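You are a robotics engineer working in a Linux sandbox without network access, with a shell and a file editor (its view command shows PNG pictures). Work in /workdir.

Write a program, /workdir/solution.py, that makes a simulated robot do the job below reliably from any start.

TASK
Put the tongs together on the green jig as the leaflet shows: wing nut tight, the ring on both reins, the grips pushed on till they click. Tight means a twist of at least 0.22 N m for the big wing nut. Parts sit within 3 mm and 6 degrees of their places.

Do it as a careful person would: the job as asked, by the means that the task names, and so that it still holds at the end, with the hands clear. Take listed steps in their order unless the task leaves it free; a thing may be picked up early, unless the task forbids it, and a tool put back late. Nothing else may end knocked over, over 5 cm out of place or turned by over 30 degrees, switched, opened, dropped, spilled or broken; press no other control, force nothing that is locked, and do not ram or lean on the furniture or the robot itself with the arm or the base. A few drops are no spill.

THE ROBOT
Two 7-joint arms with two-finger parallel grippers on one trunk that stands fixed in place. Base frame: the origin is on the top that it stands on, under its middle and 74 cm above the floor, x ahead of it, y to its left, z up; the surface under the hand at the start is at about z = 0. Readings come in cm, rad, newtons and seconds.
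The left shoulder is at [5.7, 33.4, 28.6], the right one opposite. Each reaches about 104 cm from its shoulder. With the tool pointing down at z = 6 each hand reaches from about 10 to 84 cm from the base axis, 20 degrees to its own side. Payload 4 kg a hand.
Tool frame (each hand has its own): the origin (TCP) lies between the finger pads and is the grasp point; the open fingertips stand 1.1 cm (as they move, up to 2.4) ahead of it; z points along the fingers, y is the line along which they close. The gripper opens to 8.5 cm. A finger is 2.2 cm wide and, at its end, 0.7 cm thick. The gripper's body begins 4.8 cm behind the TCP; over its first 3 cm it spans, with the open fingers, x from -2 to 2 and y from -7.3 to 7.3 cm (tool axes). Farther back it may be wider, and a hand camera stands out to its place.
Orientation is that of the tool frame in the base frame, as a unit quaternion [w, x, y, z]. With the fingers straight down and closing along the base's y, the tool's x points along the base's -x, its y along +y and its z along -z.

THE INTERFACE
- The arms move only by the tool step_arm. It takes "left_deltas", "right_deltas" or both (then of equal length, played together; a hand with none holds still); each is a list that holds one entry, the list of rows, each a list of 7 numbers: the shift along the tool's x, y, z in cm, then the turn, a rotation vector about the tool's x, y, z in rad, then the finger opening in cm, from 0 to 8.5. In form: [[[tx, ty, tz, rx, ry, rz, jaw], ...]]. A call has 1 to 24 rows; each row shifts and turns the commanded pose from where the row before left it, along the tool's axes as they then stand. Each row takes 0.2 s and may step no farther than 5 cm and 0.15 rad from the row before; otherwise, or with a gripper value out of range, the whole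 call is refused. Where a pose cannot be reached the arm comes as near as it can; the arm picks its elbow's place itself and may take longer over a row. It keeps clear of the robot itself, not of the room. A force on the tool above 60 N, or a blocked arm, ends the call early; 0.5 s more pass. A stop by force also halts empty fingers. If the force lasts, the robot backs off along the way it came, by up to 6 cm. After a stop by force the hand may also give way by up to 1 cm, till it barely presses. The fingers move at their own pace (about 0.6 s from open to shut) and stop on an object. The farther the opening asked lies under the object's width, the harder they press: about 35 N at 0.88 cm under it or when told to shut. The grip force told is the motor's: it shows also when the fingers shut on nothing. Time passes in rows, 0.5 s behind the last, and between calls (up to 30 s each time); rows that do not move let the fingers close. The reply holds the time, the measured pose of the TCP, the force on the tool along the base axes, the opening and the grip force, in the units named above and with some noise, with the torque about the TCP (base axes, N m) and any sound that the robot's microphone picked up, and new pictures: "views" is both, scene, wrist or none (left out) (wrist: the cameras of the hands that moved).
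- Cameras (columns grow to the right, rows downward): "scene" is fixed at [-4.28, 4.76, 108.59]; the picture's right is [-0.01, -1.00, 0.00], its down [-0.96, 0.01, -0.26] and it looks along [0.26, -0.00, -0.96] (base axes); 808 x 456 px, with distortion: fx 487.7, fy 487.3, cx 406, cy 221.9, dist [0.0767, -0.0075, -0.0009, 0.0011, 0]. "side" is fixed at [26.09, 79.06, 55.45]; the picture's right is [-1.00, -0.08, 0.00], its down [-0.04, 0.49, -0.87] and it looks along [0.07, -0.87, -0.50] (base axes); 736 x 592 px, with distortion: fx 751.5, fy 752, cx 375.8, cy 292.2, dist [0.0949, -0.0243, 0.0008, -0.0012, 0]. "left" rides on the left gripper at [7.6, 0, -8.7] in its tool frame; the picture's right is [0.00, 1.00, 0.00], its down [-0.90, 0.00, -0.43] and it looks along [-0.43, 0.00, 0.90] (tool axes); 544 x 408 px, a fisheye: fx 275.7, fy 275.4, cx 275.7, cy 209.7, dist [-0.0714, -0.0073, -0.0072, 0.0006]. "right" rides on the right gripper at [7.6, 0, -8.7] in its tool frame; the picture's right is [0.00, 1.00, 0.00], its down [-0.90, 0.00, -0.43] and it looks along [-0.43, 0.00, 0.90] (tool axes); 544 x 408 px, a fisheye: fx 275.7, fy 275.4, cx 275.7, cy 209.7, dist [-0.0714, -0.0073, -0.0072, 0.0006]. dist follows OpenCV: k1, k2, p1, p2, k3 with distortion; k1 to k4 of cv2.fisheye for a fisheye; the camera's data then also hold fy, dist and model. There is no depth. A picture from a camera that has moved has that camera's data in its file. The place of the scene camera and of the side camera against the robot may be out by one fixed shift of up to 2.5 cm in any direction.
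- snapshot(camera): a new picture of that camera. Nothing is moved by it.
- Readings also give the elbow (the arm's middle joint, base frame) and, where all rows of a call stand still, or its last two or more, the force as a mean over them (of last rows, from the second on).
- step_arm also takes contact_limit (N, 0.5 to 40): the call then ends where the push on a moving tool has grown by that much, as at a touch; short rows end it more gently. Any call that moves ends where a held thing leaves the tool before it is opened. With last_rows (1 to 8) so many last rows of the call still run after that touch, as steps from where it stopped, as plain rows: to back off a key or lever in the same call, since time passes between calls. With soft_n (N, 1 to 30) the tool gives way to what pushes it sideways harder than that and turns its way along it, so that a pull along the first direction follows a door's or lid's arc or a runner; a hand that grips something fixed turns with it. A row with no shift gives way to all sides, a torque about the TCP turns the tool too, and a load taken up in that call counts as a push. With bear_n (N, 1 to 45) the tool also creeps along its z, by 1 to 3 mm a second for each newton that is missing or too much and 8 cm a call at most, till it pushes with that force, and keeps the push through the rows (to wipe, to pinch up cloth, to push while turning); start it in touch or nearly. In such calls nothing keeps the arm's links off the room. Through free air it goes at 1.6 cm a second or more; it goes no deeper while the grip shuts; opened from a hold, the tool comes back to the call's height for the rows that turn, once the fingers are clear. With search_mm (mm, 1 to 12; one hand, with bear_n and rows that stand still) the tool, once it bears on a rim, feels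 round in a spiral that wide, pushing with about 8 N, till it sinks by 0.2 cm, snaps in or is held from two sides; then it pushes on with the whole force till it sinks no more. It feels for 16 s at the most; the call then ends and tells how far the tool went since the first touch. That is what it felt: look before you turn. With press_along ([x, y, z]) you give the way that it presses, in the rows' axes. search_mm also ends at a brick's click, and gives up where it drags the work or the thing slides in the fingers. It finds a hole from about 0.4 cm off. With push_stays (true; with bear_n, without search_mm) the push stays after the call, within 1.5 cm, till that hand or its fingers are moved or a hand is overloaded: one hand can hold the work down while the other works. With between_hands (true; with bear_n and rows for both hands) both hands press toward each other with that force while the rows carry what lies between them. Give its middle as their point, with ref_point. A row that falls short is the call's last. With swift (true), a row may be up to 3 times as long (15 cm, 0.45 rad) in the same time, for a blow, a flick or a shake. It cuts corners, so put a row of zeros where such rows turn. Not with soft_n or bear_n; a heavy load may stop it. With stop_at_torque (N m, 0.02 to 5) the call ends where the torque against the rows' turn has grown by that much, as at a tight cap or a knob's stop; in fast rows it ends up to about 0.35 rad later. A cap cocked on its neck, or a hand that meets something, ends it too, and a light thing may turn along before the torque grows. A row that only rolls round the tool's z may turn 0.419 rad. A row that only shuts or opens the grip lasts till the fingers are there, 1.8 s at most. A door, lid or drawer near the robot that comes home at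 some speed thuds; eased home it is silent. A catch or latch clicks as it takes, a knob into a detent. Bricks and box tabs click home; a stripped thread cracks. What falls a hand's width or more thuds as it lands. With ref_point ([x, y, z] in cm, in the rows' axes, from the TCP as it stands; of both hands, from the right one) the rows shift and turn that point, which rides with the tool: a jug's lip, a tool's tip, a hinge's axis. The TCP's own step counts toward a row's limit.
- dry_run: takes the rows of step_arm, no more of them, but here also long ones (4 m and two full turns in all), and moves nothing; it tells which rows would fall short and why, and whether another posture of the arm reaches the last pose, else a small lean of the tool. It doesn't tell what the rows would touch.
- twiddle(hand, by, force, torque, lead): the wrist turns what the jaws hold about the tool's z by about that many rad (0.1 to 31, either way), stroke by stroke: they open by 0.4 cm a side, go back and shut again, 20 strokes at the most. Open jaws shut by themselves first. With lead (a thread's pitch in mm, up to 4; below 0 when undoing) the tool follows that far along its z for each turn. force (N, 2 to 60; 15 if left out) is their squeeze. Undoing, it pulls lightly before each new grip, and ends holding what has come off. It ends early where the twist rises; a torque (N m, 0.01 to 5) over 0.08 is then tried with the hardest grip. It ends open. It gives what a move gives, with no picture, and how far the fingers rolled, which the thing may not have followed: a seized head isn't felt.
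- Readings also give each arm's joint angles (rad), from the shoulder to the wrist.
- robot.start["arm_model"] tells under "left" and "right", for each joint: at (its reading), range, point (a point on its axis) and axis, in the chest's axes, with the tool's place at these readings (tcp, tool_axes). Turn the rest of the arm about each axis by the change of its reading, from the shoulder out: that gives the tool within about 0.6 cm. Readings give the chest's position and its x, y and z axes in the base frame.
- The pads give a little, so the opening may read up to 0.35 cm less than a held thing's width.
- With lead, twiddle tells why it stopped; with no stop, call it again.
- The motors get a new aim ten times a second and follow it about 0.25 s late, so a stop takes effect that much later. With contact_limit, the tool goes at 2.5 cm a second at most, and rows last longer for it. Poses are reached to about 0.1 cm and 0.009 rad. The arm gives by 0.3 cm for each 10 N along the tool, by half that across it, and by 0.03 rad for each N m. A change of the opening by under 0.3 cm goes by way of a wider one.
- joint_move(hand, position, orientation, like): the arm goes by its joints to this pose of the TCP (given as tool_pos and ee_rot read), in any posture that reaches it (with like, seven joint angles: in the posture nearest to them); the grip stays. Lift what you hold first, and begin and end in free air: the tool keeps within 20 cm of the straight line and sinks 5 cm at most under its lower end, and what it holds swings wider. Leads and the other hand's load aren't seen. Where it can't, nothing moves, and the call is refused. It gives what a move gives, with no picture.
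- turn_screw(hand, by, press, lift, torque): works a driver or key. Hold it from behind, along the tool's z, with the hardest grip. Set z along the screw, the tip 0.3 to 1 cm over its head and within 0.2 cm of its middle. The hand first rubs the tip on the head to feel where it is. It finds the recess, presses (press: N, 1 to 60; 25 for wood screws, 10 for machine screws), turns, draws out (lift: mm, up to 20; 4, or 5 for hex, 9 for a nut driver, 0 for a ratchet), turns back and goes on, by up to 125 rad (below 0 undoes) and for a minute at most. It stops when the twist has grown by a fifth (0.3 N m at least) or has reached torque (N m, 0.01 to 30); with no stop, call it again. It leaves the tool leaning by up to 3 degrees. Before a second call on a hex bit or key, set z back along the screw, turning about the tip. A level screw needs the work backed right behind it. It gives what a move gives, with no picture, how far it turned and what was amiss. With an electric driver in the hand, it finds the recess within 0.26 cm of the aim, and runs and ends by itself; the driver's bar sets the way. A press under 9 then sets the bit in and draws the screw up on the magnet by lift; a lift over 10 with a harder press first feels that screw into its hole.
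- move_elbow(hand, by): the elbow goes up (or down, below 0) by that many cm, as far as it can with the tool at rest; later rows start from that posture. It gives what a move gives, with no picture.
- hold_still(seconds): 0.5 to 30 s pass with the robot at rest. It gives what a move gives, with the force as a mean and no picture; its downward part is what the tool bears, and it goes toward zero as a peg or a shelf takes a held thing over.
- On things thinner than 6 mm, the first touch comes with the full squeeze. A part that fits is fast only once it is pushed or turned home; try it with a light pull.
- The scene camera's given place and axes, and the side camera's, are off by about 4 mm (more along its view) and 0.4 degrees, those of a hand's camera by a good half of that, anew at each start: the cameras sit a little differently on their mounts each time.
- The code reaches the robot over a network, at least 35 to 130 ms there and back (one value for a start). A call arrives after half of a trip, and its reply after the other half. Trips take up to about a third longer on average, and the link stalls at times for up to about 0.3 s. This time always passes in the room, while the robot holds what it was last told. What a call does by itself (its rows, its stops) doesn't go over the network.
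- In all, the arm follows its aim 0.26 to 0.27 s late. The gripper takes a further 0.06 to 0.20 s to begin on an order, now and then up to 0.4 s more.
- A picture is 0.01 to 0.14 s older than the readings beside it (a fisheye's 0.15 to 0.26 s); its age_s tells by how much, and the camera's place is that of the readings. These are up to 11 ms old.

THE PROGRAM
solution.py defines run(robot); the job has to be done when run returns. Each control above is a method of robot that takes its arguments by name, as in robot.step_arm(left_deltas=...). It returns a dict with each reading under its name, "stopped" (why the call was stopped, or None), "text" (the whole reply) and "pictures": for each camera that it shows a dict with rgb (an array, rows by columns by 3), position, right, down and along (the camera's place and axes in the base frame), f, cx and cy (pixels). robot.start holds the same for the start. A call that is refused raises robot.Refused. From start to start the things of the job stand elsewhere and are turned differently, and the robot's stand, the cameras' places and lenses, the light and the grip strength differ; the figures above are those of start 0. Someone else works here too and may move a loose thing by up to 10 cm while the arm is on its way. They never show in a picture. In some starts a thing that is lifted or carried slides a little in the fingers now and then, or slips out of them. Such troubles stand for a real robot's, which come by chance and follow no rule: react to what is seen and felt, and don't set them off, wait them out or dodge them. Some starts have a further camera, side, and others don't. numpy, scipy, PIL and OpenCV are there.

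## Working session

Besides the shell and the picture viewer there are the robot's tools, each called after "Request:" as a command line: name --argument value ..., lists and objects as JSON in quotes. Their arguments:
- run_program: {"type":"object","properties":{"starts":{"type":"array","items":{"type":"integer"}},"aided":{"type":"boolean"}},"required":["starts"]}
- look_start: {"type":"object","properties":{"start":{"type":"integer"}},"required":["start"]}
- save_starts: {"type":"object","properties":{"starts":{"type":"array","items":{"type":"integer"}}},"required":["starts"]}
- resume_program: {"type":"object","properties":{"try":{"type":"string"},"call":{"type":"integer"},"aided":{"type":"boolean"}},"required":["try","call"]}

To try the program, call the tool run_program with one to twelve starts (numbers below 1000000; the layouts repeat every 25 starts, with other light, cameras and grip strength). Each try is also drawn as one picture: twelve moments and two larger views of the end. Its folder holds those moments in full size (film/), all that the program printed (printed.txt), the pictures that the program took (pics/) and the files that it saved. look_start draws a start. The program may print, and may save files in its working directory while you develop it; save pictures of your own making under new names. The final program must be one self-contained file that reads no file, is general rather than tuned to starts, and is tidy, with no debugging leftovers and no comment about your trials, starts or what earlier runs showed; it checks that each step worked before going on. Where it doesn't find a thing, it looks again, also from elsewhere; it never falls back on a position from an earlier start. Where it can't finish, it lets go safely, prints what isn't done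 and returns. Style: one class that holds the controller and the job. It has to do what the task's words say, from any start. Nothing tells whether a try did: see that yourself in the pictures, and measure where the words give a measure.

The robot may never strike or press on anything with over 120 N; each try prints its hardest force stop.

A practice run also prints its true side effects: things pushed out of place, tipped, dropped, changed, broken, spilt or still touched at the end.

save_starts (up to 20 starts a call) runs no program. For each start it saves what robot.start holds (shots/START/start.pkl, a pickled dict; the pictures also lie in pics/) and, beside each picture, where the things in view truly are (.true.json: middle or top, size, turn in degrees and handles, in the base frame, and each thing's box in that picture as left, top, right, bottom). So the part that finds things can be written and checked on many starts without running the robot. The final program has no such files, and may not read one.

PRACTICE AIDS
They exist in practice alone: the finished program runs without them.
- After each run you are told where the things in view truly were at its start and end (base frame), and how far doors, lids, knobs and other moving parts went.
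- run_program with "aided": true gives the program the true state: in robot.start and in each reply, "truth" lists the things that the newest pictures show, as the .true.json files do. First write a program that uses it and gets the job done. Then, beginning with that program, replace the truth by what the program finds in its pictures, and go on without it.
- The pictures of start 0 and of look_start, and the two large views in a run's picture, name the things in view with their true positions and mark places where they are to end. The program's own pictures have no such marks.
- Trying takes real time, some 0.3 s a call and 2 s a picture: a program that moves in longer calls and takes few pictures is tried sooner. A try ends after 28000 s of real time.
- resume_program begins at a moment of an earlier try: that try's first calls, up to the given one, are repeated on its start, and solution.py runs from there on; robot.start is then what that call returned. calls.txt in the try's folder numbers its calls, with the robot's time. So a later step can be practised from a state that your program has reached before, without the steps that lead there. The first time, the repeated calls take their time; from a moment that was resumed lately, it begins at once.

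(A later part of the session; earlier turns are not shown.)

```bash
cd /workdir; cat src/c_see.py src/d_plan.py
```

```text
    # ------------------------------------------------------------------------------------------ seeing

    def robot_bodies(self, camera):
        """The parts of the robot, as things that hide the table from a camera."""
        margin = 0.5 if camera in self.arms else 0.5 if camera in self.mountings else 2.0
        bodies = [(TRUNK, np.eye(4), margin)]
        for arm in self.arms.values():
            bodies += [(arm.base, np.eye(4), margin),
                       (self.hand(arm), self.tool(arm), 0.1 if camera == arm.side else margin)]
            if camera != arm.side:
                points = self.linkage(arm, self.sense(arm, "joint angles"))[1]
                ball = lathe([(-5, 2.5), (-2.5, 5), (2.5, 5), (5, 2.5)], sides=6)
                limbs = [(np.vstack([ball + a, ball + b]), None)
                         for a, b in ((arm.shoulder, points[3]), (points[3], points[5]))]
                bodies.append((shape(limbs, spacing=50), np.eye(4), margin))
        return bodies

    def bodies(self, but=(), margin=0.0):
        return [(SHAPES[name], frame, margin) for name, frame in self.places.items() if name not in but]

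    def look(self, arm):
        """The view of a hand's camera, which also tells the offset of that arm's readings."""
        self.step(arm, np.zeros((2, 6)), views="wrist")
        picture = self.reading["pictures"][arm.side]
        arm.bias += moved(self.tool(arm), CAMERA_PLACE) - picture["position"]
        return self.develop(arm.side, picture)

    def overview(self):
        """The view of the scene camera, with both arms out of the way."""
        for arm in self.arms.values():
            self.park(arm)
        return self.develop("scene", self.robot.snapshot(camera="scene")["pictures"]["scene"])

    def develop(self, camera, picture):
        """Turn a picture into a view: its geometry, what hides parts of it, and its colour classes."""
        given = pose(picture["position"])
        given[:3, :3] = Rotation.from_matrix(np.c_[picture["right"], picture["down"], picture["along"]]).as_matrix()
        rgb = picture["rgb"].astype(np.float32)
        view = Record(name=camera, rgb=rgb, given=given, camera=given @ self.mountings.get(camera, np.eye(4)),
                      focal=np.array([picture["f"], picture["fy"]]), centre=np.array([picture["cx"], picture["cy"]]),
                      lens=np.array(picture["dist"]), fisheye=picture["model"] == "fisheye",
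                      robot=self.robot_bodies(camera),
                      tones=np.dstack([rgb.mean(2), 2.5 * (rgb[..., 0] - rgb[..., 1]), 2 * (rgb[..., 0] - rgb[..., 2])]))
        spots = np.mgrid[4:62:1.5, -55:55:1.5, 0:1].reshape(3, -1).T
        pixels = project(view, spots)
        spots, pixels = spots[in_picture(view, pixels)], pixels[in_picture(view, pixels)]
        bare = ~hidden(spots, view.camera[:3, 3], view.robot + self.bodies(margin=0.5))
        if bare.sum() > 40:
            nearness = norm(spots[bare] - view.camera[:3, 3], axis=1) ** -2.0
            chosen = np.random.default_rng(0).choice(pixels[bare], 600, p=nearness / nearness.sum())
            self.table_colours[camera] = np.median(lookup(rgb, chosen[None])[0], axis=0)
        view.shares = colour_shares(rgb, self.table_colours.get(camera, np.median(rgb, axis=(0, 1))))
        return view

    def proposals(self, view, name, lying, centre, reach, count=3):
        """Likely poses of a thing that lies as in the pose `lying`, by its colours, within reach of a centre."""
        thing = SHAPES[name]
        cell, eye = thing.cell, view.camera[:3, 3]
        low = np.maximum(np.subtract(centre[:2], reach), WORKTOP[0])
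        size = np.ceil((np.minimum(np.add(centre[:2], reach), WORKTOP[1]) - low) / cell).astype(int)
        if size.min() < 1:
            return []
        border = int(thing.radius / cell) + 8
        grid = np.moveaxis(np.indices(size + 2 * border), 0, -1) * cell + low - border * cell
        samples, layers = plan_view(thing, lying), {}
        sparse = np.insert(grid[::3, ::3], 2, max(lying[2, 3], 0.5) + 0.5, axis=2)
        cover = view.robot + self.bodies((name,), 0.15 if view.fisheye else 0.4)
        free = in_picture(view, project(view, sparse))
        free[free] = ~hidden(sparse[free], eye, cover)
        free = cv2.resize(free.astype(np.float32), None, fx=3, fy=3)[1:, 1:]
        free = cv2.copyMakeBorder(free, 0, 1, 0, 1, cv2.BORDER_REPLICATE)[:grid.shape[0], :grid.shape[1]]
        keys = [(round((spot[2] + lying[2, 3]) / cell / 2) * cell * 2, colour) for spot, colour, _ in samples]
        for height, colour in set(keys):
            pixels = project(view, np.insert(grid, 2, height, axis=2))
            known = in_picture(view, pixels) * free
            layers[height, colour] = lookup(view.shares[colour], pixels) * known + np.float32(0.2) * (1 - known)
        extent = max(norm(spot[:2]) for spot, _, _ in samples)
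        first, last = thing.yaws if lying[2, 2] > 0.99 else (0, 2 * PI)
        yaws = np.linspace(first, last, int((last - first) * extent / cell / 3) + 1, endpoint=False)
        best, best_yaw = np.full(size, -1, np.float32), np.zeros(size)
        for yaw in yaws:
            score = np.zeros(size, np.float32)
            steps = np.round(moved(level((0, 0, 0), yaw), np.array([s[0] for s in samples])) / cell).astype(int) + border
            for (i, j, _), key, (_, _, weight) in zip(steps, keys, samples):
                score += np.float32(weight) * layers[key][i:i + size[0], j:j + size[1]]
            best_yaw[score > best] = yaw
            best = np.maximum(best, score)
        found = []
        for _ in range(count):
            i, j = np.unravel_index(best.argmax(), best.shape)
            found.append((float(best[i, j]), level([*(low + cell * np.array([i, j])), 0], best_yaw[i, j]) @ lying))
            best[max(i - 6, 0):i + 7, max(j - 6, 0):j + 7] = -1
        return found

    def fit(self, views, name, frame, freedom=ON_TABLE, axes=None, mounting=None, slack=0.5):
        """Refine a thing's pose by its edges; `freedom` is the expected spread along and about `axes`.

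        The edges may be `slack` cm off at first. With `mounting`, a spread of the same kind, the camera's
        seat on its mount is refined as well.
        """
        thing = SHAPES[name]
        axes = pose(frame[:3, 3]) if axes is None else axes
        spread = np.r_[freedom, np.zeros(6) if mounting is None else mounting]
        free, seat = spread > 0, inv(views[0].given) @ views[0].camera

        def unpack(values):
            change = np.zeros(12)
            change[free] = values * spread[free]
            return axes @ pose(change[:3], change[3:6]) @ inv(axes) @ frame, seat @ pose(change[6:9], change[9:])

        def misfit(values, traces):
            placed, seated = unpack(values)
            errors = np.concatenate([
                t.weight * ((project(view, moved(placed, t.points), view.camera if mounting is None
                                     else view.given @ seated) - t.pixels) * t.across).sum(1) for view, t in traces])
            return np.r_[np.sign(errors) * scale * np.sqrt(np.log1p((errors / scale) ** 2)), 0.7 * values]

        values, others = np.zeros(free.sum()), self.bodies((name,), -0.05)
        widest = max(slack * view.focal[0] / apart(view.camera, frame)[0] for view in views)
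        reaches = [reach for reach in (19, 13, 9) if reach < 1.2 * widest] + [6, 4, 2.5, 2]
        for step, reach in enumerate([*reaches, 2.5]):
            placed, seated = unpack(values)
            if mounting is not None:
                self.mountings[views[0].name] = seated
                for view in views:
                    view.camera = view.given @ seated
            traces = [(view, trace(view, thing, placed, view.robot + others, reach)) for view in views]
            traces, scale = [pair for pair in traces if pair[1]], reach / 4
            if not traces:
                return Record(pose=frame, quality=0.0, support=0.0, contrast=0.0, seen=0.0)
            if step < len(reaches) and free.any():
                values = least_squares(misfit, values, args=(traces,), max_nfev=8).x
        support, contrast, seen = np.mean([(t.support, t.contrast, t.seen) for _, t in traces], axis=0)
        return Record(pose=placed, quality=0.7 * support + 0.3 * contrast, support=support, contrast=contrast, seen=seen)

    def freedom(self, name):
        return ANYHOW if name in self.fallen else ON_TABLE

    def spot(self, view, name, centre=(0, 0), reach=np.inf):
        """The best sighting of a thing in a view, within reach of a centre."""
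        attitudes = [pose((0, 0, PARTS[name].rests if name in PARTS else 0))]
        if name in self.fallen:
            attitudes = [raised(pose(turn=turn), -lowest(SHAPES[name], pose(turn=turn)))
                         for turn in [(0, 0, 0), *TOPPLED.get(name, [])]]
        proposals = [proposal for lying in attitudes for proposal in self.proposals(view, name, lying, centre, reach)]
        sightings = [self.fit([view], name, frame, self.freedom(name))
                     for score, frame in proposals if score > max(score for score, _ in proposals) - 0.2]
        return max(sightings, key=lambda found: found.quality * min(found.seen / 0.3, 1), default=UNSEEN)

    def note(self, name, frame):
        """Keep a thing's place; a tong half that lies on the rest also tells where the rest is."""
        self.places[name] = frame
        if name in ON_REST and name not in self.fallen:
            self.places["rest"] = frame @ inv(ON_REST[name])

    def lookouts(self):
        """Views of the table from the hands, at their parking places and then from elsewhere."""
        for x, y in ((35, 43), (38, 18), (22, 14), (46, 34)):
            for arm in self.arms.values():
                self.travel(arm, level((x, y * arm.sign, 30), PI) @ FLIP)
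                yield self.look(arm)

    def find(self, name, views):
        """Look for a thing in these views, and from elsewhere if it is in none of them."""
        holder = PARTS[name].holder if name in PARTS and name not in self.fallen else None
        where = (self.places[holder][:3, 3], SHAPES[holder].radius) if holder in self.places else ()
        best = UNSEEN
        for count, view in enumerate(chain(views, self.lookouts()), 1):
            found = self.spot(view, name, *where)
            best = found if found.quality > best.quality and found.seen > 0.25 else best
            if best.quality > CERTAIN or (best.quality > LIKELY and count >= len(views)):
                return self.note(name, best.pose)
        raise RuntimeError(f"the {name} is nowhere to be seen")

    def track(self, view, name, thorough):
        """Bring a thing's place up to date from a close view; tells whether it was seen."""
        best = self.fit([view], name, self.places[name], self.freedom(name), slack=1.0)
        for reach, enough in ((2, 1.0 if thorough else CERTAIN), (13, CERTAIN)):
            if best.quality < enough and (thorough or best.seen > 0.5):
                best = max(best, self.spot(view, name, self.places[name][:3, 3], reach), key=lambda found: found.quality)
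        if best.quality > LIKELY and best.seen > 0.25:
            self.note(name, best.pose)
        return best.quality > LIKELY and best.seen > 0.25

    def viewpoints(self, name):
        """Arms and tool poses that give a close view of a part, the handiest first and then from other sides."""
        point = moved(self.places[name], PARTS[name].holds[0].point)
        things, options = self.obstacles(self.places), []
        for arm, yaw, tilt in product(self.arms.values(), np.arange(8) * PI / 4, TILTS[[0, 3, 4]]):
            tool = self.overhead(level(point, yaw) @ FLIP @ pose(turn=(0, tilt, 0)) @ pose((0, 0, -10)))
            cost = self.posture(arm, tool).cost + 3 * abs(tilt) + norm(point - arm.shoulder) / 15
            if cost < np.inf and clearance(hand_shape(8.5), tool, things) > 1.5:
                blind = hidden(point[None] + UP / 2, moved(tool, CAMERA_PLACE), self.bodies((name,)))[0]
                options.append(Record(cost=cost + 5 * blind + overhang(tool), arm=arm, tool=tool))
        while options:
            best = min(options, key=lambda option: option.cost)
            yield best.arm, best.tool
            options = [option for option in options if apart(option.tool, best.tool)[1] > 1.2]

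    def inspect(self, name):
        """Take a close look at a part and at what is near it, wherever it may have got to."""
        for _ in range(2):
            for arm, tool in islice(self.viewpoints(name), 2):
                self.travel(arm, tool)
                self.set_jaw(arm, 8.5)
                view, before = self.look(arm), self.places[name]
                if self.track(view, name, thorough=True):
                    for other, frame in list(self.places.items()):
                        if other not in (name, "jig", "rest", *self.mounted) and gap_between(
                                SHAPES[name], self.places[name], SHAPES[other], frame, 9) < 9:
                            self.track(view, other, thorough=False)
                    if apart(before, self.places[name])[0] < 4:
                        return
                    break
            else:
                self.find(name, [self.overview()])

    def calibrate(self, arm):
        """Find how a hand's camera sits on its mount, and where exactly the jig is, from views all round it."""
        views = []
        for along, height, yaw in ((8, 20, -PI / 2), (-1, 12, -PI / 2), (-2, 12, 0), (12, 13, PI / 2), (13, 12, PI)):
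            tool = self.places["jig"] @ level((along, 0, height), yaw) @ FLIP
            if self.posture(arm, tool).cost < np.inf:
                self.travel(arm, tool)
                views.append(self.look(arm))
        rough = self.spot(views[0], "jig", self.places["jig"][:3, 3], 6).pose
        found = self.fit(views, "jig", rough, mounting=HAND_MOUNT, slack=1.0)
        if found.quality < LIKELY:
            raise RuntimeError(f"the {arm.side} camera does not show the jig")
        self.places["jig"] = found.pose

    # ------------------------------------------------------------------------------------------ planning

    def seats(self, name):
        """The poses in which a part may be put on the jig."""
        part = PARTS[name]
        rolls = [0, PI] if name == "ring" else [0]
        return [self.places["jig"] @ level(part.seat, 2 * PI * count / part.yaws) @ pose(turn=(roll, 0, 0))
                for count, roll in product(range(part.yaws), rolls)]

    def entry(self, name, seat):
        return pose(self.places["jig"][:3, :3] @ PARTS[name].entry) @ seat

    @staticmethod
    def grasps(name, frame, mounting):
        """Ways to take a part from where it lies: the hold and the tool's pose in the part's frame."""
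        for hold, side, tilt in product(PARTS[name].holds, (1, -1), TILTS):
            point, across = moved(frame, hold.point), side * frame[:3, :3] @ hold.across
            if abs(across[2]) < 0.25 and (hold.mounts or not mounting):
                down = (across[2] * across - UP) / np.sqrt(1 - across[2] ** 2)
                tool = pose(point)
                tool[:3, :3] = np.c_[np.cross(across, down), across, down]
                room = point[2] - min(0.15, point[2] / 3) - abs(across[2]) * (hold.width / 2 + 0.7)
                aside = 0 if room - 1.1 * abs(np.sin(tilt)) > hold.depth * np.cos(tilt) else np.clip(tilt, -0.6, 0.6)
                depth = min(hold.depth, (room - (1.1 - abs(aside)) * abs(np.sin(tilt))) / np.cos(tilt))
                tool = tool @ pose(turn=(0, tilt, 0)) @ pose((aside, 0, depth - fingertip(hold.width)))
                if depth > -0.1:
                    yield Record(name=name, grasp=inv(frame) @ tool, width=hold.width, opening=hold.opening,
                                 cost=hold.cost + 3 * abs(tilt) + hold.depth - depth)

    def effort(self, arm, tools, openings, things):
        """How awkward it is to come down to these tool poses; infinite where that cannot be done."""
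        top = self.overhead(tools[0])
        if min(lowest(hand_shape(opening), tools[0]) for opening in openings) < 0 or tools[0][2, 2] > -0.45:
            return np.inf
        cost = max(self.posture(arm, tool).cost for tool in (*tools, top)) + overhang(top)
        for tool, height, opening in product(tools, (0, 2, 5), openings):
            if cost < np.inf and (height == 0 or opening == openings[0]):
                gap = clearance(hand_shape(opening), raised(tool, height), things)
                cost += 4 * max(0.4 - gap, 0) if gap > 0.08 else np.inf
        return cost

    def plan(self, name, places, goals=None, enough=0.3):
        """The easiest way to bring a part to its seat, or else to one of these goals; None if there is none."""
        part, frame, mounting = PARTS[name], places[name], goals is None
        others = {side: self.obstacles(places, (name,), arm) for side, arm in self.arms.items()}
        loose = [thing for thing in self.obstacles(places, (name,)) if clearance(SHAPES[name], frame, [thing]) > 0.1]
        if min(clearance(SHAPES[name], raised(frame, height), loose) for height in np.arange(1, 9, 0.7)) < -0.1:
            return None
        best, efforts = Record(cost=np.inf), {}

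        def delivery(arm, load, goal):
            tools = [raised(goal, part.drop) @ load.grasp] + ([self.entry(name, goal) @ load.grasp] if mounting else [])
            key = (arm.side, load.width, (tools[0].round(2) + 0.0).tobytes())
            if key not in efforts:
                efforts[key] = self.effort(arm, tools, (round(load.width + 0.7, 1), load.width), others[arm.side])
                efforts[key] += 3 * np.arccos(min(-tools[0][2, 2], 1))
                if mounting and name == "wing nut" and efforts[key] < np.inf and not self.can_wind(arm, tools[0]):
                    efforts[key] = np.inf
            return efforts[key]

        for load, arm in product(sorted(self.grasps(name, frame, mounting), key=lambda load: load.cost),
                                 self.arms.values()):
            tool = frame @ load.grasp
            cost = load.cost + 0.2 * apart(arm.aim, tool)[1] + 0.5 * (arm.aim is arm.parking)
            if cost + enough < best.cost and cost + self.posture(arm, tool).cost + enough < best.cost:
                cost += self.effort(arm, [tool], (load.opening, load.width), others[arm.side])
                if cost < np.inf and gap_between(hand_shape(load.opening), tool, SHAPES[name], frame, 1) > 0.15:
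                    for goal in sorted(goals or self.seats(name), key=lambda goal: apart(goal, frame)[1]):
                        total = cost + 0.1 * apart(goal, frame)[1]
                        if total + enough < best.cost and total + delivery(arm, load, goal) < best.cost:
                            best = Record(cost=total + delivery(arm, load, goal), arm=arm, load=load, goal=goal)
        return best if best.cost < np.inf else None

    def can_wind(self, arm, tool):
        """Whether the hand stands upright and has half a turn to go from this pose."""
        joints = self.posture(arm, tool).joints
        way = np.sign(self.linkage(arm, joints)[2][6] @ tool[:3, 2])
        return tool[2, 2] < -0.997 and arm.limits[6, 0] + 0.3 < joints[6] + way * PI < arm.limits[6, 1] - 0.3

    def foreseen(self, name):
        """The places of all things as they will be when it is this part's turn."""
        earlier = list(PARTS)[:list(PARTS).index(name)]
        return {**self.places, **{other: self.seats(other)[0] for other in earlier if other not in self.mounted}}

    def plan_detour(self, name):
        """A way to set a part down at a free place from which it can be mounted; None if there is none."""
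        frame, future = self.places[name], self.foreseen(name)
        things = self.obstacles(self.places, (name,)) + [(SHAPES[other], self.seats(other)[0], 0) for other in PARTS]
        attitudes = [np.eye(4)] + ([pose(-frame[:3, 3]) @ frame] if frame[2, 2] < 0.9 else [])
        spots = [spot for spot in product(range(22, 55, 4), range(-42, 43, 4))
                 if all(norm(spot - arm.shoulder[:2]) > 28 for arm in self.arms.values())]
        spots.sort(key=lambda spot: norm(spot - frame[:2, 3]) + norm(spot - self.places["jig"][:2, 3]))
        for room, attitude in product((5, 2.5), attitudes):
            attitude = raised(attitude, -lowest(SHAPES[name], attitude))
            choices = ([goal for goal in (level((*spot, 0), yaw) @ attitude for yaw in np.arange(4) * PI / 2)
                        if min(gap_between(SHAPES[name], goal, thing, place, room + margin) - margin
                               for thing, place, margin in things) > room - 0.01] for spot in spots)
            for goals in islice(filter(None, choices), 0, 24, 3):
                goals = [goal for goal in goals if self.plan(name, {**future, name: goal}, enough=20)]
                plan = self.plan(name, self.places, goals) if goals else None
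                if plan:
                    return plan
        return None
```

```bash
cd /workdir; cat src/e_job.py; cat dev/debug.py; cat dev/off.py
```

```text
    # ------------------------------------------------------------------------------------------ handling

    def pick(self, plan):
        arm, load, name = plan.arm, plan.load, plan.load.name
        tool = self.places[name] @ load.grasp
        self.travel(arm, self.overhead(tool))
        arm.jaw = load.opening
        top = -lowest(SHAPES[name], FLIP @ self.places[name])
        hover = max(top + 1.2 - lowest(hand_shape(load.opening), tool), 2)
        self.approach(arm, raised(tool, hover))
        found = self.fit([self.look(arm)], name, self.places[name], self.freedom(name))
        if found.quality < LIKELY or apart(found.pose, self.places[name])[0] > 0.7:
            raise RuntimeError(f"the {name} is no longer where it was")
        self.places[name] = found.pose
        tool = found.pose @ load.grasp
        self.move(arm, raised(tool, hover))
        if self.move(arm, tool, pace=0.35, contact_limit=5) and apart(arm.aim, tool)[0] > 0.3:
            raise RuntimeError(f"the fingers meet something beside the {name}")
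        self.set_jaw(arm, max(load.width - 1.2, 0))
        if abs(self.sense(arm, "gripper_width") - load.width) > 0.3:
            self.set_jaw(arm, load.opening)
            raise RuntimeError(f"the fingers do not hold the {name} as planned")
        load.source = self.places.pop(name)
        self.fallen.discard(name)
        load.grasp, arm.load = inv(load.source) @ self.tool(arm), load
        self.move(arm, raised(arm.aim, 1.5), pace=0.5)
        self.rise(arm)
        self.check_hold(arm)

    def approach(self, arm, frame):
        if self.move(arm, frame, pace=0.5, contact_limit=6):
            raise RuntimeError(f"something is in the way of the {arm.side} hand")

    def check_hold(self, arm):
        """Look how the load sits between the fingers, where it may have slid or turned."""
        view, name = self.look(arm), arm.load.name
        tool = self.tool(arm)
        pads, frame = tool @ pose((0, 0, 1.7)), tool @ inv(arm.load.grasp)
        best = self.fit([view], name, frame, IN_HAND, pads, slack=0.3)
        for x, z, turn in product((0, -0.5, 0.5), (0, 0.5, 1.0), (0, -0.2, 0.2)):
            if best.quality < CERTAIN:
                start = pads @ pose((x, 0, z), (0, turn, 0)) @ inv(pads) @ frame
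                found = self.fit([view], name, start, IN_HAND, pads)
                best = found if found.quality > best.quality + 0.05 else best
        arm.load.grasp = inv(best.pose) @ tool

    def present(self, arm, frame):
        """Carry the load to a pose, and correct for how it sits in the hand by then."""
        self.travel(arm, self.overhead(frame @ arm.load.grasp, arm.load))
        self.approach(arm, frame @ arm.load.grasp)
        self.check_hold(arm)

    def let_go(self, arm, opening=None):
        load, self.places[arm.load.name], arm.load = arm.load, self.held(arm), None
        self.set_jaw(arm, opening or round(load.width + 0.7, 1))

    def set_down(self, arm, frame):
        self.present(arm, raised(frame, 1.5))
        self.move(arm, raised(frame, -0.4) @ arm.load.grasp, pace=0.2, contact_limit=3)
        name = arm.load.name
        self.let_go(arm)
        self.places[name] = frame
        self.rise(arm)

    def insert(self, arm, seat):
        """Bring the load from its entry into its seat, trying round about where it meets an edge."""
        name, part = arm.load.name, PARTS[arm.load.name]
        entry = self.entry(name, seat)
        back = (entry - seat)[:3, 3] / norm(part.entry)
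        sideways = self.places["jig"][:3, 1]

        def short():
            fingers = lowest(SHAPES[name], self.held(arm)) - lowest(self.hand(arm), self.tool(arm)) if part.drop else 0
            return (self.held(arm) - seat)[:3, 3] @ back - np.clip(fingers, 0, part.drop) > 0.22

        for across, up in NUDGES:
            self.present(arm, entry)
            nudge = across * sideways + up * np.cross(back, sideways)
            self.move(arm, pose(nudge) @ entry @ arm.load.grasp)
            self.move(arm, pose(nudge - part.beyond * back) @ seat @ arm.load.grasp, pace=0.2, contact_limit=part.force)
            for _ in range(2):
                if part.feel and short():
                    self.step(arm, np.zeros((2, 6)), bear_n=part.force + 1, search_mm=4,
                              press_along=(-back @ arm.aim[:3, :3]).tolist())
            if not short() and ("grip" not in name or self.has_clicked(arm, back)):
                return
            self.move(arm, pose(back * ((entry - self.held(arm))[:3, 3] @ back)) @ arm.aim, pace=0.5)
        raise RuntimeError(f"the {name} does not go into its place")

    def has_clicked(self, arm, back):
        """Whether the held grip was heard to click, or else withstands a light pull."""
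        if self.reading.get("heard"):
            return True
        start = arm.aim
        fast = self.move(arm, pose(0.8 * back) @ start, pace=0.1, contact_limit=self.sense(arm, "force") @ back + 6)
        return fast and apart(arm.aim, start)[0] < 0.4

    def wind(self, arm):
        """Run the held nut down the bolt by half turns, till it takes the wanted torque."""
        load, start = arm.load, arm.aim.copy()
        start[:3, 3] = moved(self.places["jig"], (NUT_DOWN + 0.4 + fingertip(load.width)) * UP)
        self.roll(arm, PI, bear_n=3)
        for _ in range(120):
            turned = (turn_of(inv(start) @ arm.aim)[2] + 1) % (2 * PI) - 1
            twist = self.sense(arm, "ft_torque")[2]
            if twist > NUT_TORQUE:
                return
            if turned < PI - 0.03:
                self.roll(arm, min(PI - turned, PI if twist < 0.12 else 0.1), stop_at_torque=0.3)
            else:
                self.let_go(arm, 6.0)
                self.roll(arm, -turned)
                self.move(arm, start)
                arm.load = load
                self.set_jaw(arm, 0.0)
        raise RuntimeError("the wing nut does not get tight")

    def confirm(self, arm, name, seat):
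        """Look whether a part that was let go sits in its place, if need be from other sides too."""
        self.places[name] = seat
        for arm, tool in islice(chain([(arm, arm.aim)], self.viewpoints(name)), 4):
            self.travel(arm, tool)
            self.set_jaw(arm, 8.5)
            found = self.fit([self.look(arm)], name, seat, IN_SEAT)
            distance, angle = apart(found.pose, seat)
            if found.quality > LIKELY and distance < 0.3 and angle < 6 * DEGREE:
                return
        self.fallen.add(name)
        raise RuntimeError(f"the {name} does not sit in its place")

    # ------------------------------------------------------------------------------------------ the steps

    def survey(self):
        """Find the jig, set all cameras true on it, and find everything else."""
        scene = self.overview()
        for name in ("leaflet", "jig"):
            self.find(name, [scene])
        rough = self.places["jig"]
        for arm in self.arms.values():
            self.calibrate(arm)
        self.mountings["scene"] = inv(scene.given) @ pose((self.places["jig"] - rough)[:3, 3]) @ scene.given
        views = [self.overview(), *map(self.look, self.arms.values())]
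        self.fit(views[:1], "jig", self.places["jig"], FIXED, mounting=SCENE_MOUNT)
        for name in ("leaflet", "lower half", "upper half", "first grip", "second grip", "peg board",
                     "brass washer", "steel washer", "ring", "bolt", "wing nut"):
            self.find(name, views)

    def set_aside(self, name):
        plan = self.plan_detour(name)
        if plan is None:
            raise RuntimeError(f"there is no way to take the {name}")
        self.pick(plan)
        self.set_down(plan.arm, plan.goal)

    def keep_at_hand(self, name):
        """Move a part away early if the tongs are going to cover it."""
        if self.plan(name, self.foreseen(name), enough=20) is None:
            self.inspect(name)
            self.set_aside(name)

    def mount(self, name):
        self.inspect(name)
        plan = self.plan(name, self.places)
        if plan is None:
            self.set_aside(name)
            self.inspect(name)
            plan = self.plan(name, self.places)
        if plan is None:
            raise RuntimeError(f"there is no way to bring the {name} to its place")
        arm, seat = plan.arm, plan.goal
        self.pick(plan)
        self.insert(arm, seat)
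        if name == "wing nut":
            self.wind(arm)
            seat = self.held(arm)
            seat[:3, 3] = moved(self.places["jig"], NUT_DOWN * UP)
        self.let_go(arm, 3.0 if name == "wing nut" else None)
        self.rise(arm)
        self.confirm(arm, name, seat)
        self.mounted.append(name)

    def recover(self):
        """Put back what a hand still holds, and get both hands clear of the work."""
        for arm in self.arms.values():
            if arm.load:
                self.set_down(arm, arm.load.source)
            self.rise(arm)

    def attempt(self, step, *arguments, tries=6):
        for remaining in reversed(range(tries)):
            try:
                return step(*arguments)
            except (RuntimeError, self.robot.Refused) as setback:
                if not remaining:
                    raise
                print(f"Trying again: {setback}.")
                self.recover()

    def run(self):
        try:
            self.attempt(self.survey, tries=2)
            for name in ("wing nut", "ring", "first grip", "second grip"):
                self.attempt(self.keep_at_hand, name)
            for name in PARTS:
                self.attempt(self.mount, name)
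            print("The tongs are put together.")
        except (RuntimeError, self.robot.Refused) as setback:
            print(f"Giving up: {setback}. Not in place: {', '.join(name for name in PARTS if name not in self.mounted)}.")
        self.recover()
        for arm in self.arms.values():
            self.park(arm)


def run(robot):
    TongsJob(robot).run()


# ---- development add-on
import pickle as _pk, time as _tm, traceback as _tb, copy as _cp
np.set_printoptions(precision=2, suppress=True, linewidth=200)
_LOG = open("log.txt", "w", buffering=1); _T0 = _tm.time(); _C0 = _tm.process_time()
def _log(*a): print(*a, file=_LOG)
def _show(T): return "[%.2f %.2f %.2f|%.1f %.1f %.1f]" % (*T[:3, 3], *Rotation.from_matrix(T[:3, :3]).as_euler("xyz", degrees=True))
_Base = TongsJob
class TongsJob(_Base):
    n = 0; calls = 0; depth = 0
    def rel(self, T): return _show(inv(self.places["jig"]) @ T) if "jig" in self.places else _show(T)
    def truth(self, name):
        key = name.split()[-1] if "washer" not in name else name
        J = self.places.get("jig", np.eye(4))
        return " ".join("T%s y%.0f t%.0f" % (moved(inv(J), np.array(t["centre"], float)), t["yaw"] - np.degrees(np.arctan2(J[1, 0], J[0, 0])), t["tilt"]) for t in self.reading.get("truth", []) if key in t["name"])
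    def order(self, arm, control, yielding=False, **a):
        want = arm.aim; self.calls += 1
        try: return super().order(arm, control, yielding, **a)
        finally:
            r = self.reading; t = self.tool(arm); rows = a.get(arm.side + "_deltas", [[]])[0]
            _log("   #%d %s %s%s" % (self.calls, arm.side[0], control[:4], len(rows) or ""), {k: v for k, v in a.items() if k in ("bear_n", "search_mm", "contact_limit", "stop_at_torque")} or "",
                 self.rel(t @ FLIP), "e", (t - want)[:3, 3], "F", r[arm.side + "_force"], "Tz", r[arm.side + "_ft_torque"][2], "w", r[arm.side + "_gripper_width"],
                 ("held " + self.rel(self.held(arm))) if arm.load else "", (r["stopped"] or "")[:150], *["%s=%s" % (k, v) for k, v in r.items() if not k.startswith(("left", "right", "chest")) and k not in ("stopped", "text", "time", "pictures", "truth", "arm_model")])
    def develop(self, camera, picture):
        self.n += 1; self.calls += camera == "scene"
        state = dict(places=self.places, mountings=self.mountings, table_colours=self.table_colours, mounted=self.mounted, fallen=self.fallen,
                     arms={s: dict(bias=a.bias, aim=a.aim, jaw=a.jaw, load=a.load and vars(a.load)) for s, a in self.arms.items()})
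        _pk.dump(dict(cam=camera, pic={**picture, "rgb": cv2.imencode(".png", picture["rgb"])[1]}, reading={k: v for k, v in self.reading.items() if k != "pictures"}, state=state), open("v%03d.pkl" % self.n, "wb"))
        v = super().develop(camera, picture); v.n = self.n
        return v
    def fit(self, views, name, frame, *a, **k):
        f = super().fit(views, name, frame, *a, **k)
        if not self.depth: _log("  fit v%d" % views[0].n, name, self.rel(f.pose), "d", _show(inv(frame) @ f.pose), "q%.2f s%.2f c%.2f seen%.2f" % (f.quality, f.support, f.contrast, f.seen), self.truth(name))
        return f
    def spot(self, view, name, *a):
        self.depth += 1
        try: f = super().spot(view, name, *a)
        finally: self.depth -= 1
        _log("  spot v%d" % view.n, name, a[1:], self.rel(f.pose), "q%.2f seen%.2f" % (f.quality, f.seen), self.truth(name))
        return f
    def calibrate(self, arm):
        super().calibrate(arm); _log(" CAL", arm.side, "jig", _show(self.places["jig"]), "mount", _show(self.mountings[arm.side]), "bias", arm.bias)
    def pick(self, plan):
        _log(" PICK", plan.load.name, plan.arm.side, "cost %.1f" % plan.cost, "open", plan.load.opening, "grasp", _show(plan.load.grasp @ FLIP), "goal", self.rel(plan.goal)); super().pick(plan)
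    def attempt(self, step, *a, **k):
        def logged(*a):
            _log("STEP", step.__name__, *a, "call", self.calls, "t %.0f real %.0f cpu %.0f" % (self.reading["time"], _tm.time() - _T0, _tm.process_time() - _C0))
            try: return step(*a)
            except Exception as e:
                _log("SETBACK", repr(e)[:300]); raise
        return super().attempt(logged, *a, **k)
def run(robot):
    _pk.dump({k: v for k, v in robot.start.items() if k != "pictures"}, open("start.pkl", "wb"))
    job = TongsJob(robot)
    try: job.run()
    except Exception: _log(_tb.format_exc()); raise
    finally:
        _log("END t %.0f real %.0f cpu %.0f" % (job.reading["time"], _tm.time() - _T0, _tm.process_time() - _C0))
        if "jig" in job.places: _log("JIG", _show(job.places["jig"]))
import sys,pickle,json,time,types,importlib.util,numpy as np,cv2,os
sys.path.insert(0,'/workdir/dev'); from mont import mont
np.set_printoptions(precision=2,suppress=True,linewidth=170)
def load():
    src=''.join(open('/workdir/src/'+f).read() for f in open('/workdir/src/order').read().split())
    fn='/tmp/sol_%d.py'%os.getpid(); open(fn,'w').write(src); sp=importlib.util.spec_from_file_location('sol',fn); m=importlib.util.module_from_spec(sp); sys.modules['sol']=m; sp.loader.exec_module(m); return m
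S=load()
def job(start): return S.TongsJob(types.SimpleNamespace(start=start))
def shot(n): return pickle.load(open(f'/workdir/shots/{n}/start.pkl','rb'))
def truth(things):
    o={}; D=np.pi/180; halves=[]; grips=[]
    for t in things:
        c=np.array(t['centre'],float); y=t['yaw']*D; n=t['name']
        if 'bolt' in n: o['bolt']=S.level(c-[0,0,2.15],y)
        elif 'washer' in n: o[n]=S.level(c-[0,0,.11],0)
        elif 'nut' in n: o['wing nut']=S.level(c-[0,0,1.1],y)
        elif 'ring' in n: o['ring']=S.level(c,y)
        elif 'grip' in n: grips.append(S.level(c,y))
        elif 'rest' in n: o['rest']=S.level(c*[1,1,0],y)
        elif 'peg' in n or 'leaf' in n: o[n]=S.level(c*[1,1,0],y)
    for k,g in zip(('first grip','second grip'),grips): o[k]=g
    if 'rest' in o:
        o['lower half']=o['rest']@S.pose((-6.4,-2.2,2.58)); o['upper half']=o['rest']@S.pose((-6.4,2.2,2.58))
    return o
def shot_truth(n):
    th={}
    for c in ('scene','side','left','right'):
        for t in json.load(open(f'/workdir/shots/{n}/pics/000_{c}.true.json'))['things']: th[t['name'],tuple(t['centre'])]=t
    return truth(th.values())
def draw(view,items,zoom=None,size=(480,360),cover=()):
    im=view.rgb[:,:,::-1].astype(np.uint8).copy(); P=[]
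    for th,T in items:
        th=S.SHAPES[th] if isinstance(th,str) else th
        eye=view.camera[:3,3]; f=np.einsum("ijk,ik->ij",th.normals,S.moved(np.linalg.inv(T),eye)-th.points)>0; sh=(th.normals[:,0]*th.normals[:,1]).sum(1)<.5
        k=((f[:,0]!=f[:,1])|(f.all(1)&sh))
        if (th.colours!='').any(): k&=th.colours!=''
        p=S.moved(T,th.points[k]); p=p[~S.hidden(p,eye,[(th,T,-.04),*cover])]; uv=S.project(view,p); P.append(uv[S.in_picture(view,uv)])
    uv=np.vstack(P) if P else np.zeros((0,2))
    if zoom and len(uv):
        lo=uv.min(0)-zoom;hi=uv.max(0)+zoom;c=(lo+hi)/2;k=min(size[0]/(hi-lo)[0],size[1]/(hi-lo)[1],7)
        M=np.array([[k,0,size[0]/2-k*c[0]],[0,k,size[1]/2-k*c[1]]]); im=cv2.warpAffine(im,M,size,flags=cv2.INTER_CUBIC); uv=uv@M[:,:2].T+M[:,2]
    for p in uv: cv2.circle(im,tuple(np.round(p*8).astype(int).tolist()),8 if zoom else 3,(255,0,255),-1,cv2.LINE_AA,3)
    return im
PAL=dict(table=(90,140,170),green=(0,200,0),brown=(0,40,110),orange=(0,110,255),brass=(0,255,255),steel=(255,130,60),black=(0,0,0),paper=(255,255,255))
def classes(view):
    return np.clip(sum(view.shares[c][...,None]*np.array(v) for c,v in PAL.items())/sum(view.shares.values())[...,None],0,255).astype(np.uint8)
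def label(im,t): cv2.putText(im,t,(3,14),0,.45,(255,255,0),1); return im
def oldview(j,path,cam=None):
    d=pickle.load(open(path,'rb')); p=d['pic']; r=dict(d.get('last') or d['r']); j.reading=r
    if cam is None: cam=min(j.arms,key=lambda s:np.linalg.norm(np.array(r[s+'_tool_pos'])-p['position']))
    arm=j.arms[cam]; arm.bias+=S.moved(j.tool(arm),S.CAMERA_PLACE)-p['position']
    return j.develop(cam,p)
def show(T): return np.r_[T[:3,3],S.turn_of(T)/S.DEGREE]
def start1():
    j=job(shot(1)); j.places=shot_truth(1); j.places['jig']=S.level((39.2,-1.2,0),-1.56); j.mountings=pickle.load(open('/tmp/m1.pkl','rb')) if os.path.exists('/tmp/m1.pkl') else {}
    if j.mountings: j.places['jig']=j.mountings.pop('jig')
    return j
```

```bash
cd /workdir; cat runs/021_start1/log.txt | cut -c1-260; cat runs/021_start1/printed.txt | tail -30
```

```text
STEP survey call 0 t 0 real 0 cpu 0
   #1 r join  [35.00 -42.97 30.01|-0.2 0.0 -179.9] e [0.   0.03 0.01] F [-0.1, 0.0, -0.1] Tz -0.01 w 8.5  
   #2 l join  [35.00 43.01 30.02|0.0 -0.1 179.9] e [0.   0.01 0.02] F [0.5, 0.6, 0.8] Tz -0.01 w 8.5  
  spot v1 leaflet () [68.90 -11.84 0.00|0.0 0.0 -92.6] q0.69 seen0.55 
  spot v1 jig () [40.86 0.69 0.00|0.0 0.0 -90.1] q0.75 seen0.94 
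   #4 r join  [8.03 0.02 20.06|-0.3 -0.1 -90.2] e [ 0.02 -0.03  0.06] F [-0.5, -1.2, -0.1] Tz 0.0 w 8.5  
   #5 r step2  [8.00 0.02 20.05|0.2 -0.2 -90.2] e [ 0.02 -0.    0.05] F [0.1, 0.1, 0.4] Tz -0.02 w 8.5  
   #6 r join  [-1.04 0.00 11.91|0.1 0.0 -90.2] e [ 0.    0.04 -0.09] F [-0.3, 0.5, -0.4] Tz 0.0 w 8.5  
   #7 r step2  [-1.00 0.00 11.96|-0.1 -0.0 -90.2] e [ 0.    0.   -0.04] F [0.3, 0.6, 0.4] Tz 0.01 w 8.5  
   #8 r step1  [-1.05 -0.00 12.43|-0.1 -0.0 -90.2] e [-0.    0.05  0.05] F [-0.4, 1.0, 0.7] Tz -0.01 w 8.5  
   #9 r join  [-2.00 -0.03 12.01|0.2 -0.0 0.3] e [-0.03  0.    0.01] F [-0.4, 0.0, -0.3] Tz 0.01 w 8.5  
   #10 r step2  [-1.99 -0.03 12.00|0.1 -0.1 0.3] e [-0.03 -0.01  0.  ] F [0.5, 0.7, 0.6] Tz 0.0 w 8.5  
   #11 r step1  [-2.03 0.16 12.46|0.2 0.0 0.1] e [0.16 0.03 0.08] F [0.8, 0.4, 0.2] Tz -0.02 w 8.5  
   #12 r join  [12.01 0.04 12.96|0.2 -0.1 90.1] e [ 0.04 -0.01 -0.04] F [0.1, -0.5, -0.5] Tz -0.01 w 8.5  
   #13 r step2  [12.00 0.04 12.95|0.2 -0.1 90.0] e [ 0.04 -0.   -0.05] F [0.1, 0.4, -0.1] Tz 0.0 w 8.5  
   #14 r join  [13.01 0.04 12.00|-0.2 0.1 179.9] e [ 0.04 -0.01 -0.  ] F [-0.7, -0.7, 0.2] Tz 0.0 w 8.5  
   #15 r step2  [13.01 0.04 12.00|-0.2 0.1 179.9] e [ 0.04 -0.01 -0.  ] F [-0.2, 0.2, 0.1] Tz -0.01 w 8.5  
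  spot v2 jig (6,) [1.96 -1.22 0.00|0.0 0.0 0.3] q0.72 seen0.89 
  fit v2 jig [1.75 -1.30 0.00|0.0 0.0 0.0] d [-0.21 -0.07 0.00|0.0 0.0 -0.2] q0.68 s0.72 c0.61 seen0.87 
 CAL right jig [39.56 -1.06 0.00|0.0 0.0 -90.1] mount [-0.26 -0.02 0.01|-0.2 0.1 0.1] bias [-0.04  0.05  0.02]
   #16 r step1  [11.23 1.24 12.37|-0.2 -0.0 179.9] e [-0.04  0.02 -0.01] F [-0.3, 1.2, -0.1] Tz 0.0 w 8.5  
   #17 r join  [41.96 -4.51 30.02|-0.0 0.1 -90.3] e [ 0.02 -0.01  0.02] F [-0.9, 0.3, 0.4] Tz 0.0 w 8.5  
   #18 l join  [8.01 0.02 19.96|0.1 -0.2 -90.2] e [ 0.02 -0.01 -0.04] F [0.4, 0.9, 0.3] Tz 0.01 w 8.5  
   #19 l step2  [7.99 0.03 20.00|0.2 -0.2 -90.1] e [0.03 0.01 0.  ] F [0.4, 0.1, -0.4] Tz 0.02 w 8.5  
   #20 l join  [-1.02 -0.03 11.94|0.2 0.2 -90.2] e [-0.03  0.02 -0.06] F [0.4, 0.3, -1.3] Tz -0.04 w 8.5  
   #21 l step2  [-1.00 -0.01 11.94|0.2 0.2 -90.2] e [-0.01  0.   -0.06] F [0.7, -0.3, 0.3] Tz -0.02 w 8.5  
   #22 l step1  [-1.07 0.03 12.43|0.2 0.2 -90.2] e [0.03 0.07 0.05] F [-0.2, 0.1, 0.1] Tz -0.03 w 8.5  
   #23 l join  [-2.02 -0.02 12.00|0.2 0.1 -0.0] e [-0.02  0.02 -0.  ] F [0.2, 0.5, 0.4] Tz 0.0 w 8.5  
   #24 l step2  [-2.02 -0.01 12.01|0.2 0.1 -0.0] e [-0.01  0.02  0.01] F [-0.4, 0.8, -0.1] Tz 0.0 w 8.5  
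   #25 l step1  [-1.94 0.07 12.35|0.1 0.1 -0.0] e [ 0.07 -0.06 -0.03] F [-0.4, 0.2, 0.2] Tz 0.0 w 8.5  
   #26 l join  [11.98 0.03 12.99|0.0 0.0 90.2] e [ 0.03  0.02 -0.01] F [-1.3, 0.3, 0.1] Tz 0.0 w 8.5  
   #27 l step2  [11.98 0.02 12.99|0.0 0.0 90.2] e [ 0.02  0.02 -0.01] F [0.8, 0.7, -0.4] Tz 0.0 w 8.5  
   #28 l join  [13.00 0.05 12.02|0.0 0.0 -179.8] e [ 0.05 -0.    0.02] F [-0.2, -0.5, -1.6] Tz 0.02 w 8.5  
   #29 l step2  [13.00 0.05 12.01|0.0 0.0 -179.9] e [ 0.05 -0.    0.01] F [0.1, -0.4, -0.1] Tz -0.02 w 8.5  
  spot v7 jig (6,) [-0.21 0.20 0.00|0.0 0.0 0.1] q0.77 seen0.91 
  fit v7 jig [-0.09 -0.12 0.00|0.0 0.0 -0.0] d [0.12 -0.32 0.00|0.0 0.0 -0.1] q0.75 s0.78 c0.66 seen0.87 
 CAL left jig [39.44 -0.97 0.00|0.0 0.0 -90.1] mount [0.06 0.18 0.23|-0.2 0.1 -0.0] bias [ 0.08 -0.02 -0.04]
   #30 l step1  [13.10 0.11 12.36|0.0 0.0 -179.9] e [-0.01 -0.01 -0.02] F [0.7, 0.2, -0.7] Tz 0.01 w 8.5  
   #31 l join  [-44.02 -4.44 30.00|0.0 0.0 -89.9] e [ 0.05  0.05 -0.  ] F [0.3, 0.3, -0.1] Tz -0.01 w 8.5  
   #33 r step2  [42.04 -4.37 30.02|-0.0 0.1 -90.3] e [ 0.03 -0.    0.02] F [0.9, 0.1, -0.1] Tz 0.04 w 8.5  
   #34 l step2  [-44.01 -4.44 30.01|0.0 0.0 -90.0] e [0.05 0.04 0.01] F [-0.6, -0.2, -0.1] Tz 0.0 w 8.5  
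  fit v12 jig [0.00 0.00 0.00|0.0 0.0 0.0] d [0.00 0.00 0.00|0.0 0.0 0.0] q0.75 s0.81 c0.61 seen0.94 
  spot v12 leaflet () [11.94 28.03 0.00|0.0 0.0 -2.4] q0.78 seen0.55 
  spot v12 lower half () [0.44 -22.81 2.58|0.0 0.0 18.4] q0.73 seen0.87 T[  8.35 -20.83   2.6 ] y-29 t90 T[  6.65 -15.54   2.6 ] y214 t90
  spot v12 upper half () [-0.94 -18.66 2.58|0.0 0.0 18.2] q0.76 seen0.87 T[  8.35 -20.83   2.6 ] y-29 t90 T[  6.65 -15.54   2.6 ] y214 t90
  spot v12 first grip () [37.04 0.12 1.10|0.0 0.0 -14.3] q0.84 seen0.92 T[ 46.64 -11.99   1.1 ] y12 t90 T[37.23  0.2   1.1 ] y-13 t90
  spot v12 second grip () [46.40 -12.06 1.10|0.0 0.0 12.2] q0.81 seen0.91 T[ 46.64 -11.99   1.1 ] y12 t90 T[37.23  0.2   1.1 ] y-13 t90
  spot v12 peg board () [-29.35 -3.91 0.00|0.0 0.0 157.9] q0.69 seen1.00 T[-29.37  -3.88   1.4 ] y-22 t0
  spot v12 brass washer (np.float64(6.078194176270157),) [-31.99 -2.85 2.20|0.0 0.0 90.0] q0.90 seen0.87 T[-32.17  -2.68   2.3 ] y-22 t0
  spot v12 steel washer (np.float64(6.078194176270157),) [-26.48 -5.07 2.20|0.0 0.0 90.1] q0.95 seen0.88 T[-26.57  -4.97   2.3 ] y-22 t0
  spot v12 ring () [-10.26 9.59 1.00|0.0 0.0 90.8] q0.80 seen1.00 T[-10.28   9.74   1.  ] y-89 t0
  spot v12 bolt () [-17.91 0.88 0.00|0.0 0.0 110.9] q0.76 seen0.96 T[-17.97   1.04   2.2 ] y198 t0
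  spot v12 wing nut () [19.70 -3.00 0.00|0.0 0.0 156.6] q0.65 seen0.79 T[19.73 -2.92  1.1 ] y156 t0
STEP keep_at_hand wing nut call 34 t 118 real 120 cpu 22
   #35 r join  [19.65 -3.05 12.36|0.0 0.2 90.1] e [-0.05  0.05 -0.02] F [-0.2, -0.6, -0.5] Tz -0.01 w 8.5  
   #36 r step2  [19.67 -3.03 12.37|-0.0 0.2 90.0] e [-0.03  0.03 -0.01] F [-0.4, 0.3, -0.9] Tz -0.01 w 8.5  
   #37 r step2  [19.67 -3.03 12.37|-0.0 0.2 90.0] e [-0.03  0.03 -0.01] F [0.5, -0.1, 0.5] Tz -0.01 w 8.5  
  fit v15 wing nut [19.85 -2.93 0.00|0.0 0.0 156.4] d [-0.11 -0.13 0.00|0.0 0.0 -0.2] q0.55 s0.58 c0.49 seen0.83 T[19.73 -2.92  1.1 ] y156 t0
  spot v15 wing nut (2,) [19.85 -2.93 0.00|0.0 0.0 156.4] q0.55 seen0.83 T[19.73 -2.92  1.1 ] y156 t0
  spot v15 wing nut (13,) [19.85 -2.93 0.00|0.0 0.0 156.4] q0.55 seen0.83 T[19.73 -2.92  1.1 ] y156 t0
  fit v15 upper half [-0.87 -18.51 2.58|0.0 0.0 18.1] d [0.11 0.12 0.00|0.0 0.0 -0.1] q0.66 s0.62 c0.77 seen0.44 T[  8.35 -20.83   2.6 ] y-29 t90 T[  6.65 -15.54   2.6 ] y214 t90
 PICK wing nut right cost 0.5 open 3.2 grasp [0.00 0.00 2.54|0.0 0.0 -0.0] goal [21.02 10.58 0.00|0.0 0.0 -179.9]
   #38 r join  [19.91 -2.97 12.37|-0.1 0.1 156.6] e [-0.03 -0.05 -0.01] F [-0.4, 0.3, -0.7] Tz 0.02 w 8.5  
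   #39 r step14 {'contact_limit': 6} [19.92 -2.90 5.66|0.0 0.0 156.6] e [ 0.04 -0.06  0.01] F [0.5, 0.6, -0.6] Tz -0.02 w 3.23  
   #40 r step2  [19.91 -2.89 5.71|-0.1 0.1 156.6] e [ 0.05 -0.05  0.06] F [0.0, 0.0, -0.3] Tz -0.02 w 3.23  
  fit v16 wing nut [19.93 -2.89 0.00|0.0 0.0 156.4] d [-0.05 -0.07 0.00|0.0 0.0 0.0] q0.61 s0.60 c0.63 seen0.83 T[19.73 -2.92  1.1 ] y156 t0
   #41 r step1  [19.95 -2.86 5.58|-0.1 0.1 156.6] e [ 0.03 -0.02 -0.07] F [-0.6, 0.2, -0.7] Tz 0.03 w 3.23  
   #42 r step9 {'contact_limit': 5} [19.91 -2.92 2.34|0.0 0.0 156.6] e [-0.03  0.02 -0.2 ] F [0.2, -0.6, -0.5] Tz 0.01 w 3.23  
   #43 r step2  [19.86 -2.91 2.38|0.0 0.0 156.6] e [-0.02  0.07 -0.16] F [0.5, 0.3, -0.5] Tz 0.01 w 1.78  
   #44 r step3  [19.93 -2.93 3.88|0.0 0.0 156.6] e [-0.04  0.   -0.16] F [0.1, -0.7, -0.1] Tz 0.0 w 0.47  
SETBACK RuntimeError('the wing nut has left the fingers')
   #45 r step6  [19.92 -2.88 3.87|-0.1 0.1 156.6] e [ 0.01  0.01 -8.51] F [0.5, -1.0, 0.3] Tz 0.04 w 0.47  stopped in row 1 (right hand): the held thing left the tool; the commanded pose is now the measured one stopped in row 1 (right hand)=the held thing left
   #46 r step6  [19.81 -2.93 12.44|-0.1 0.1 156.6] e [-0.05  0.11  0.06] F [0.5, 0.5, 0.8] Tz 0.02 w 0.47  
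   #47 r join  [42.03 -4.39 30.02|-0.0 0.2 -90.0] e [0.   0.   0.02] F [0.2, -0.4, -0.4] Tz 0.0 w 0.47  
END t 182 real 180 cpu 27
JIG [39.44 -0.97 0.00|0.0 0.0 -90.1]
Trying again: the wing nut has left the fingers.
Giving up: the right hand did not get where it was sent (stopped in row 1 (right hand): the held thing left the tool; the commanded pose is now the measured one). Not in place: bolt, lower half, brass washer, upper half, steel washer, wing nut, ring, first grip, second grip.
```

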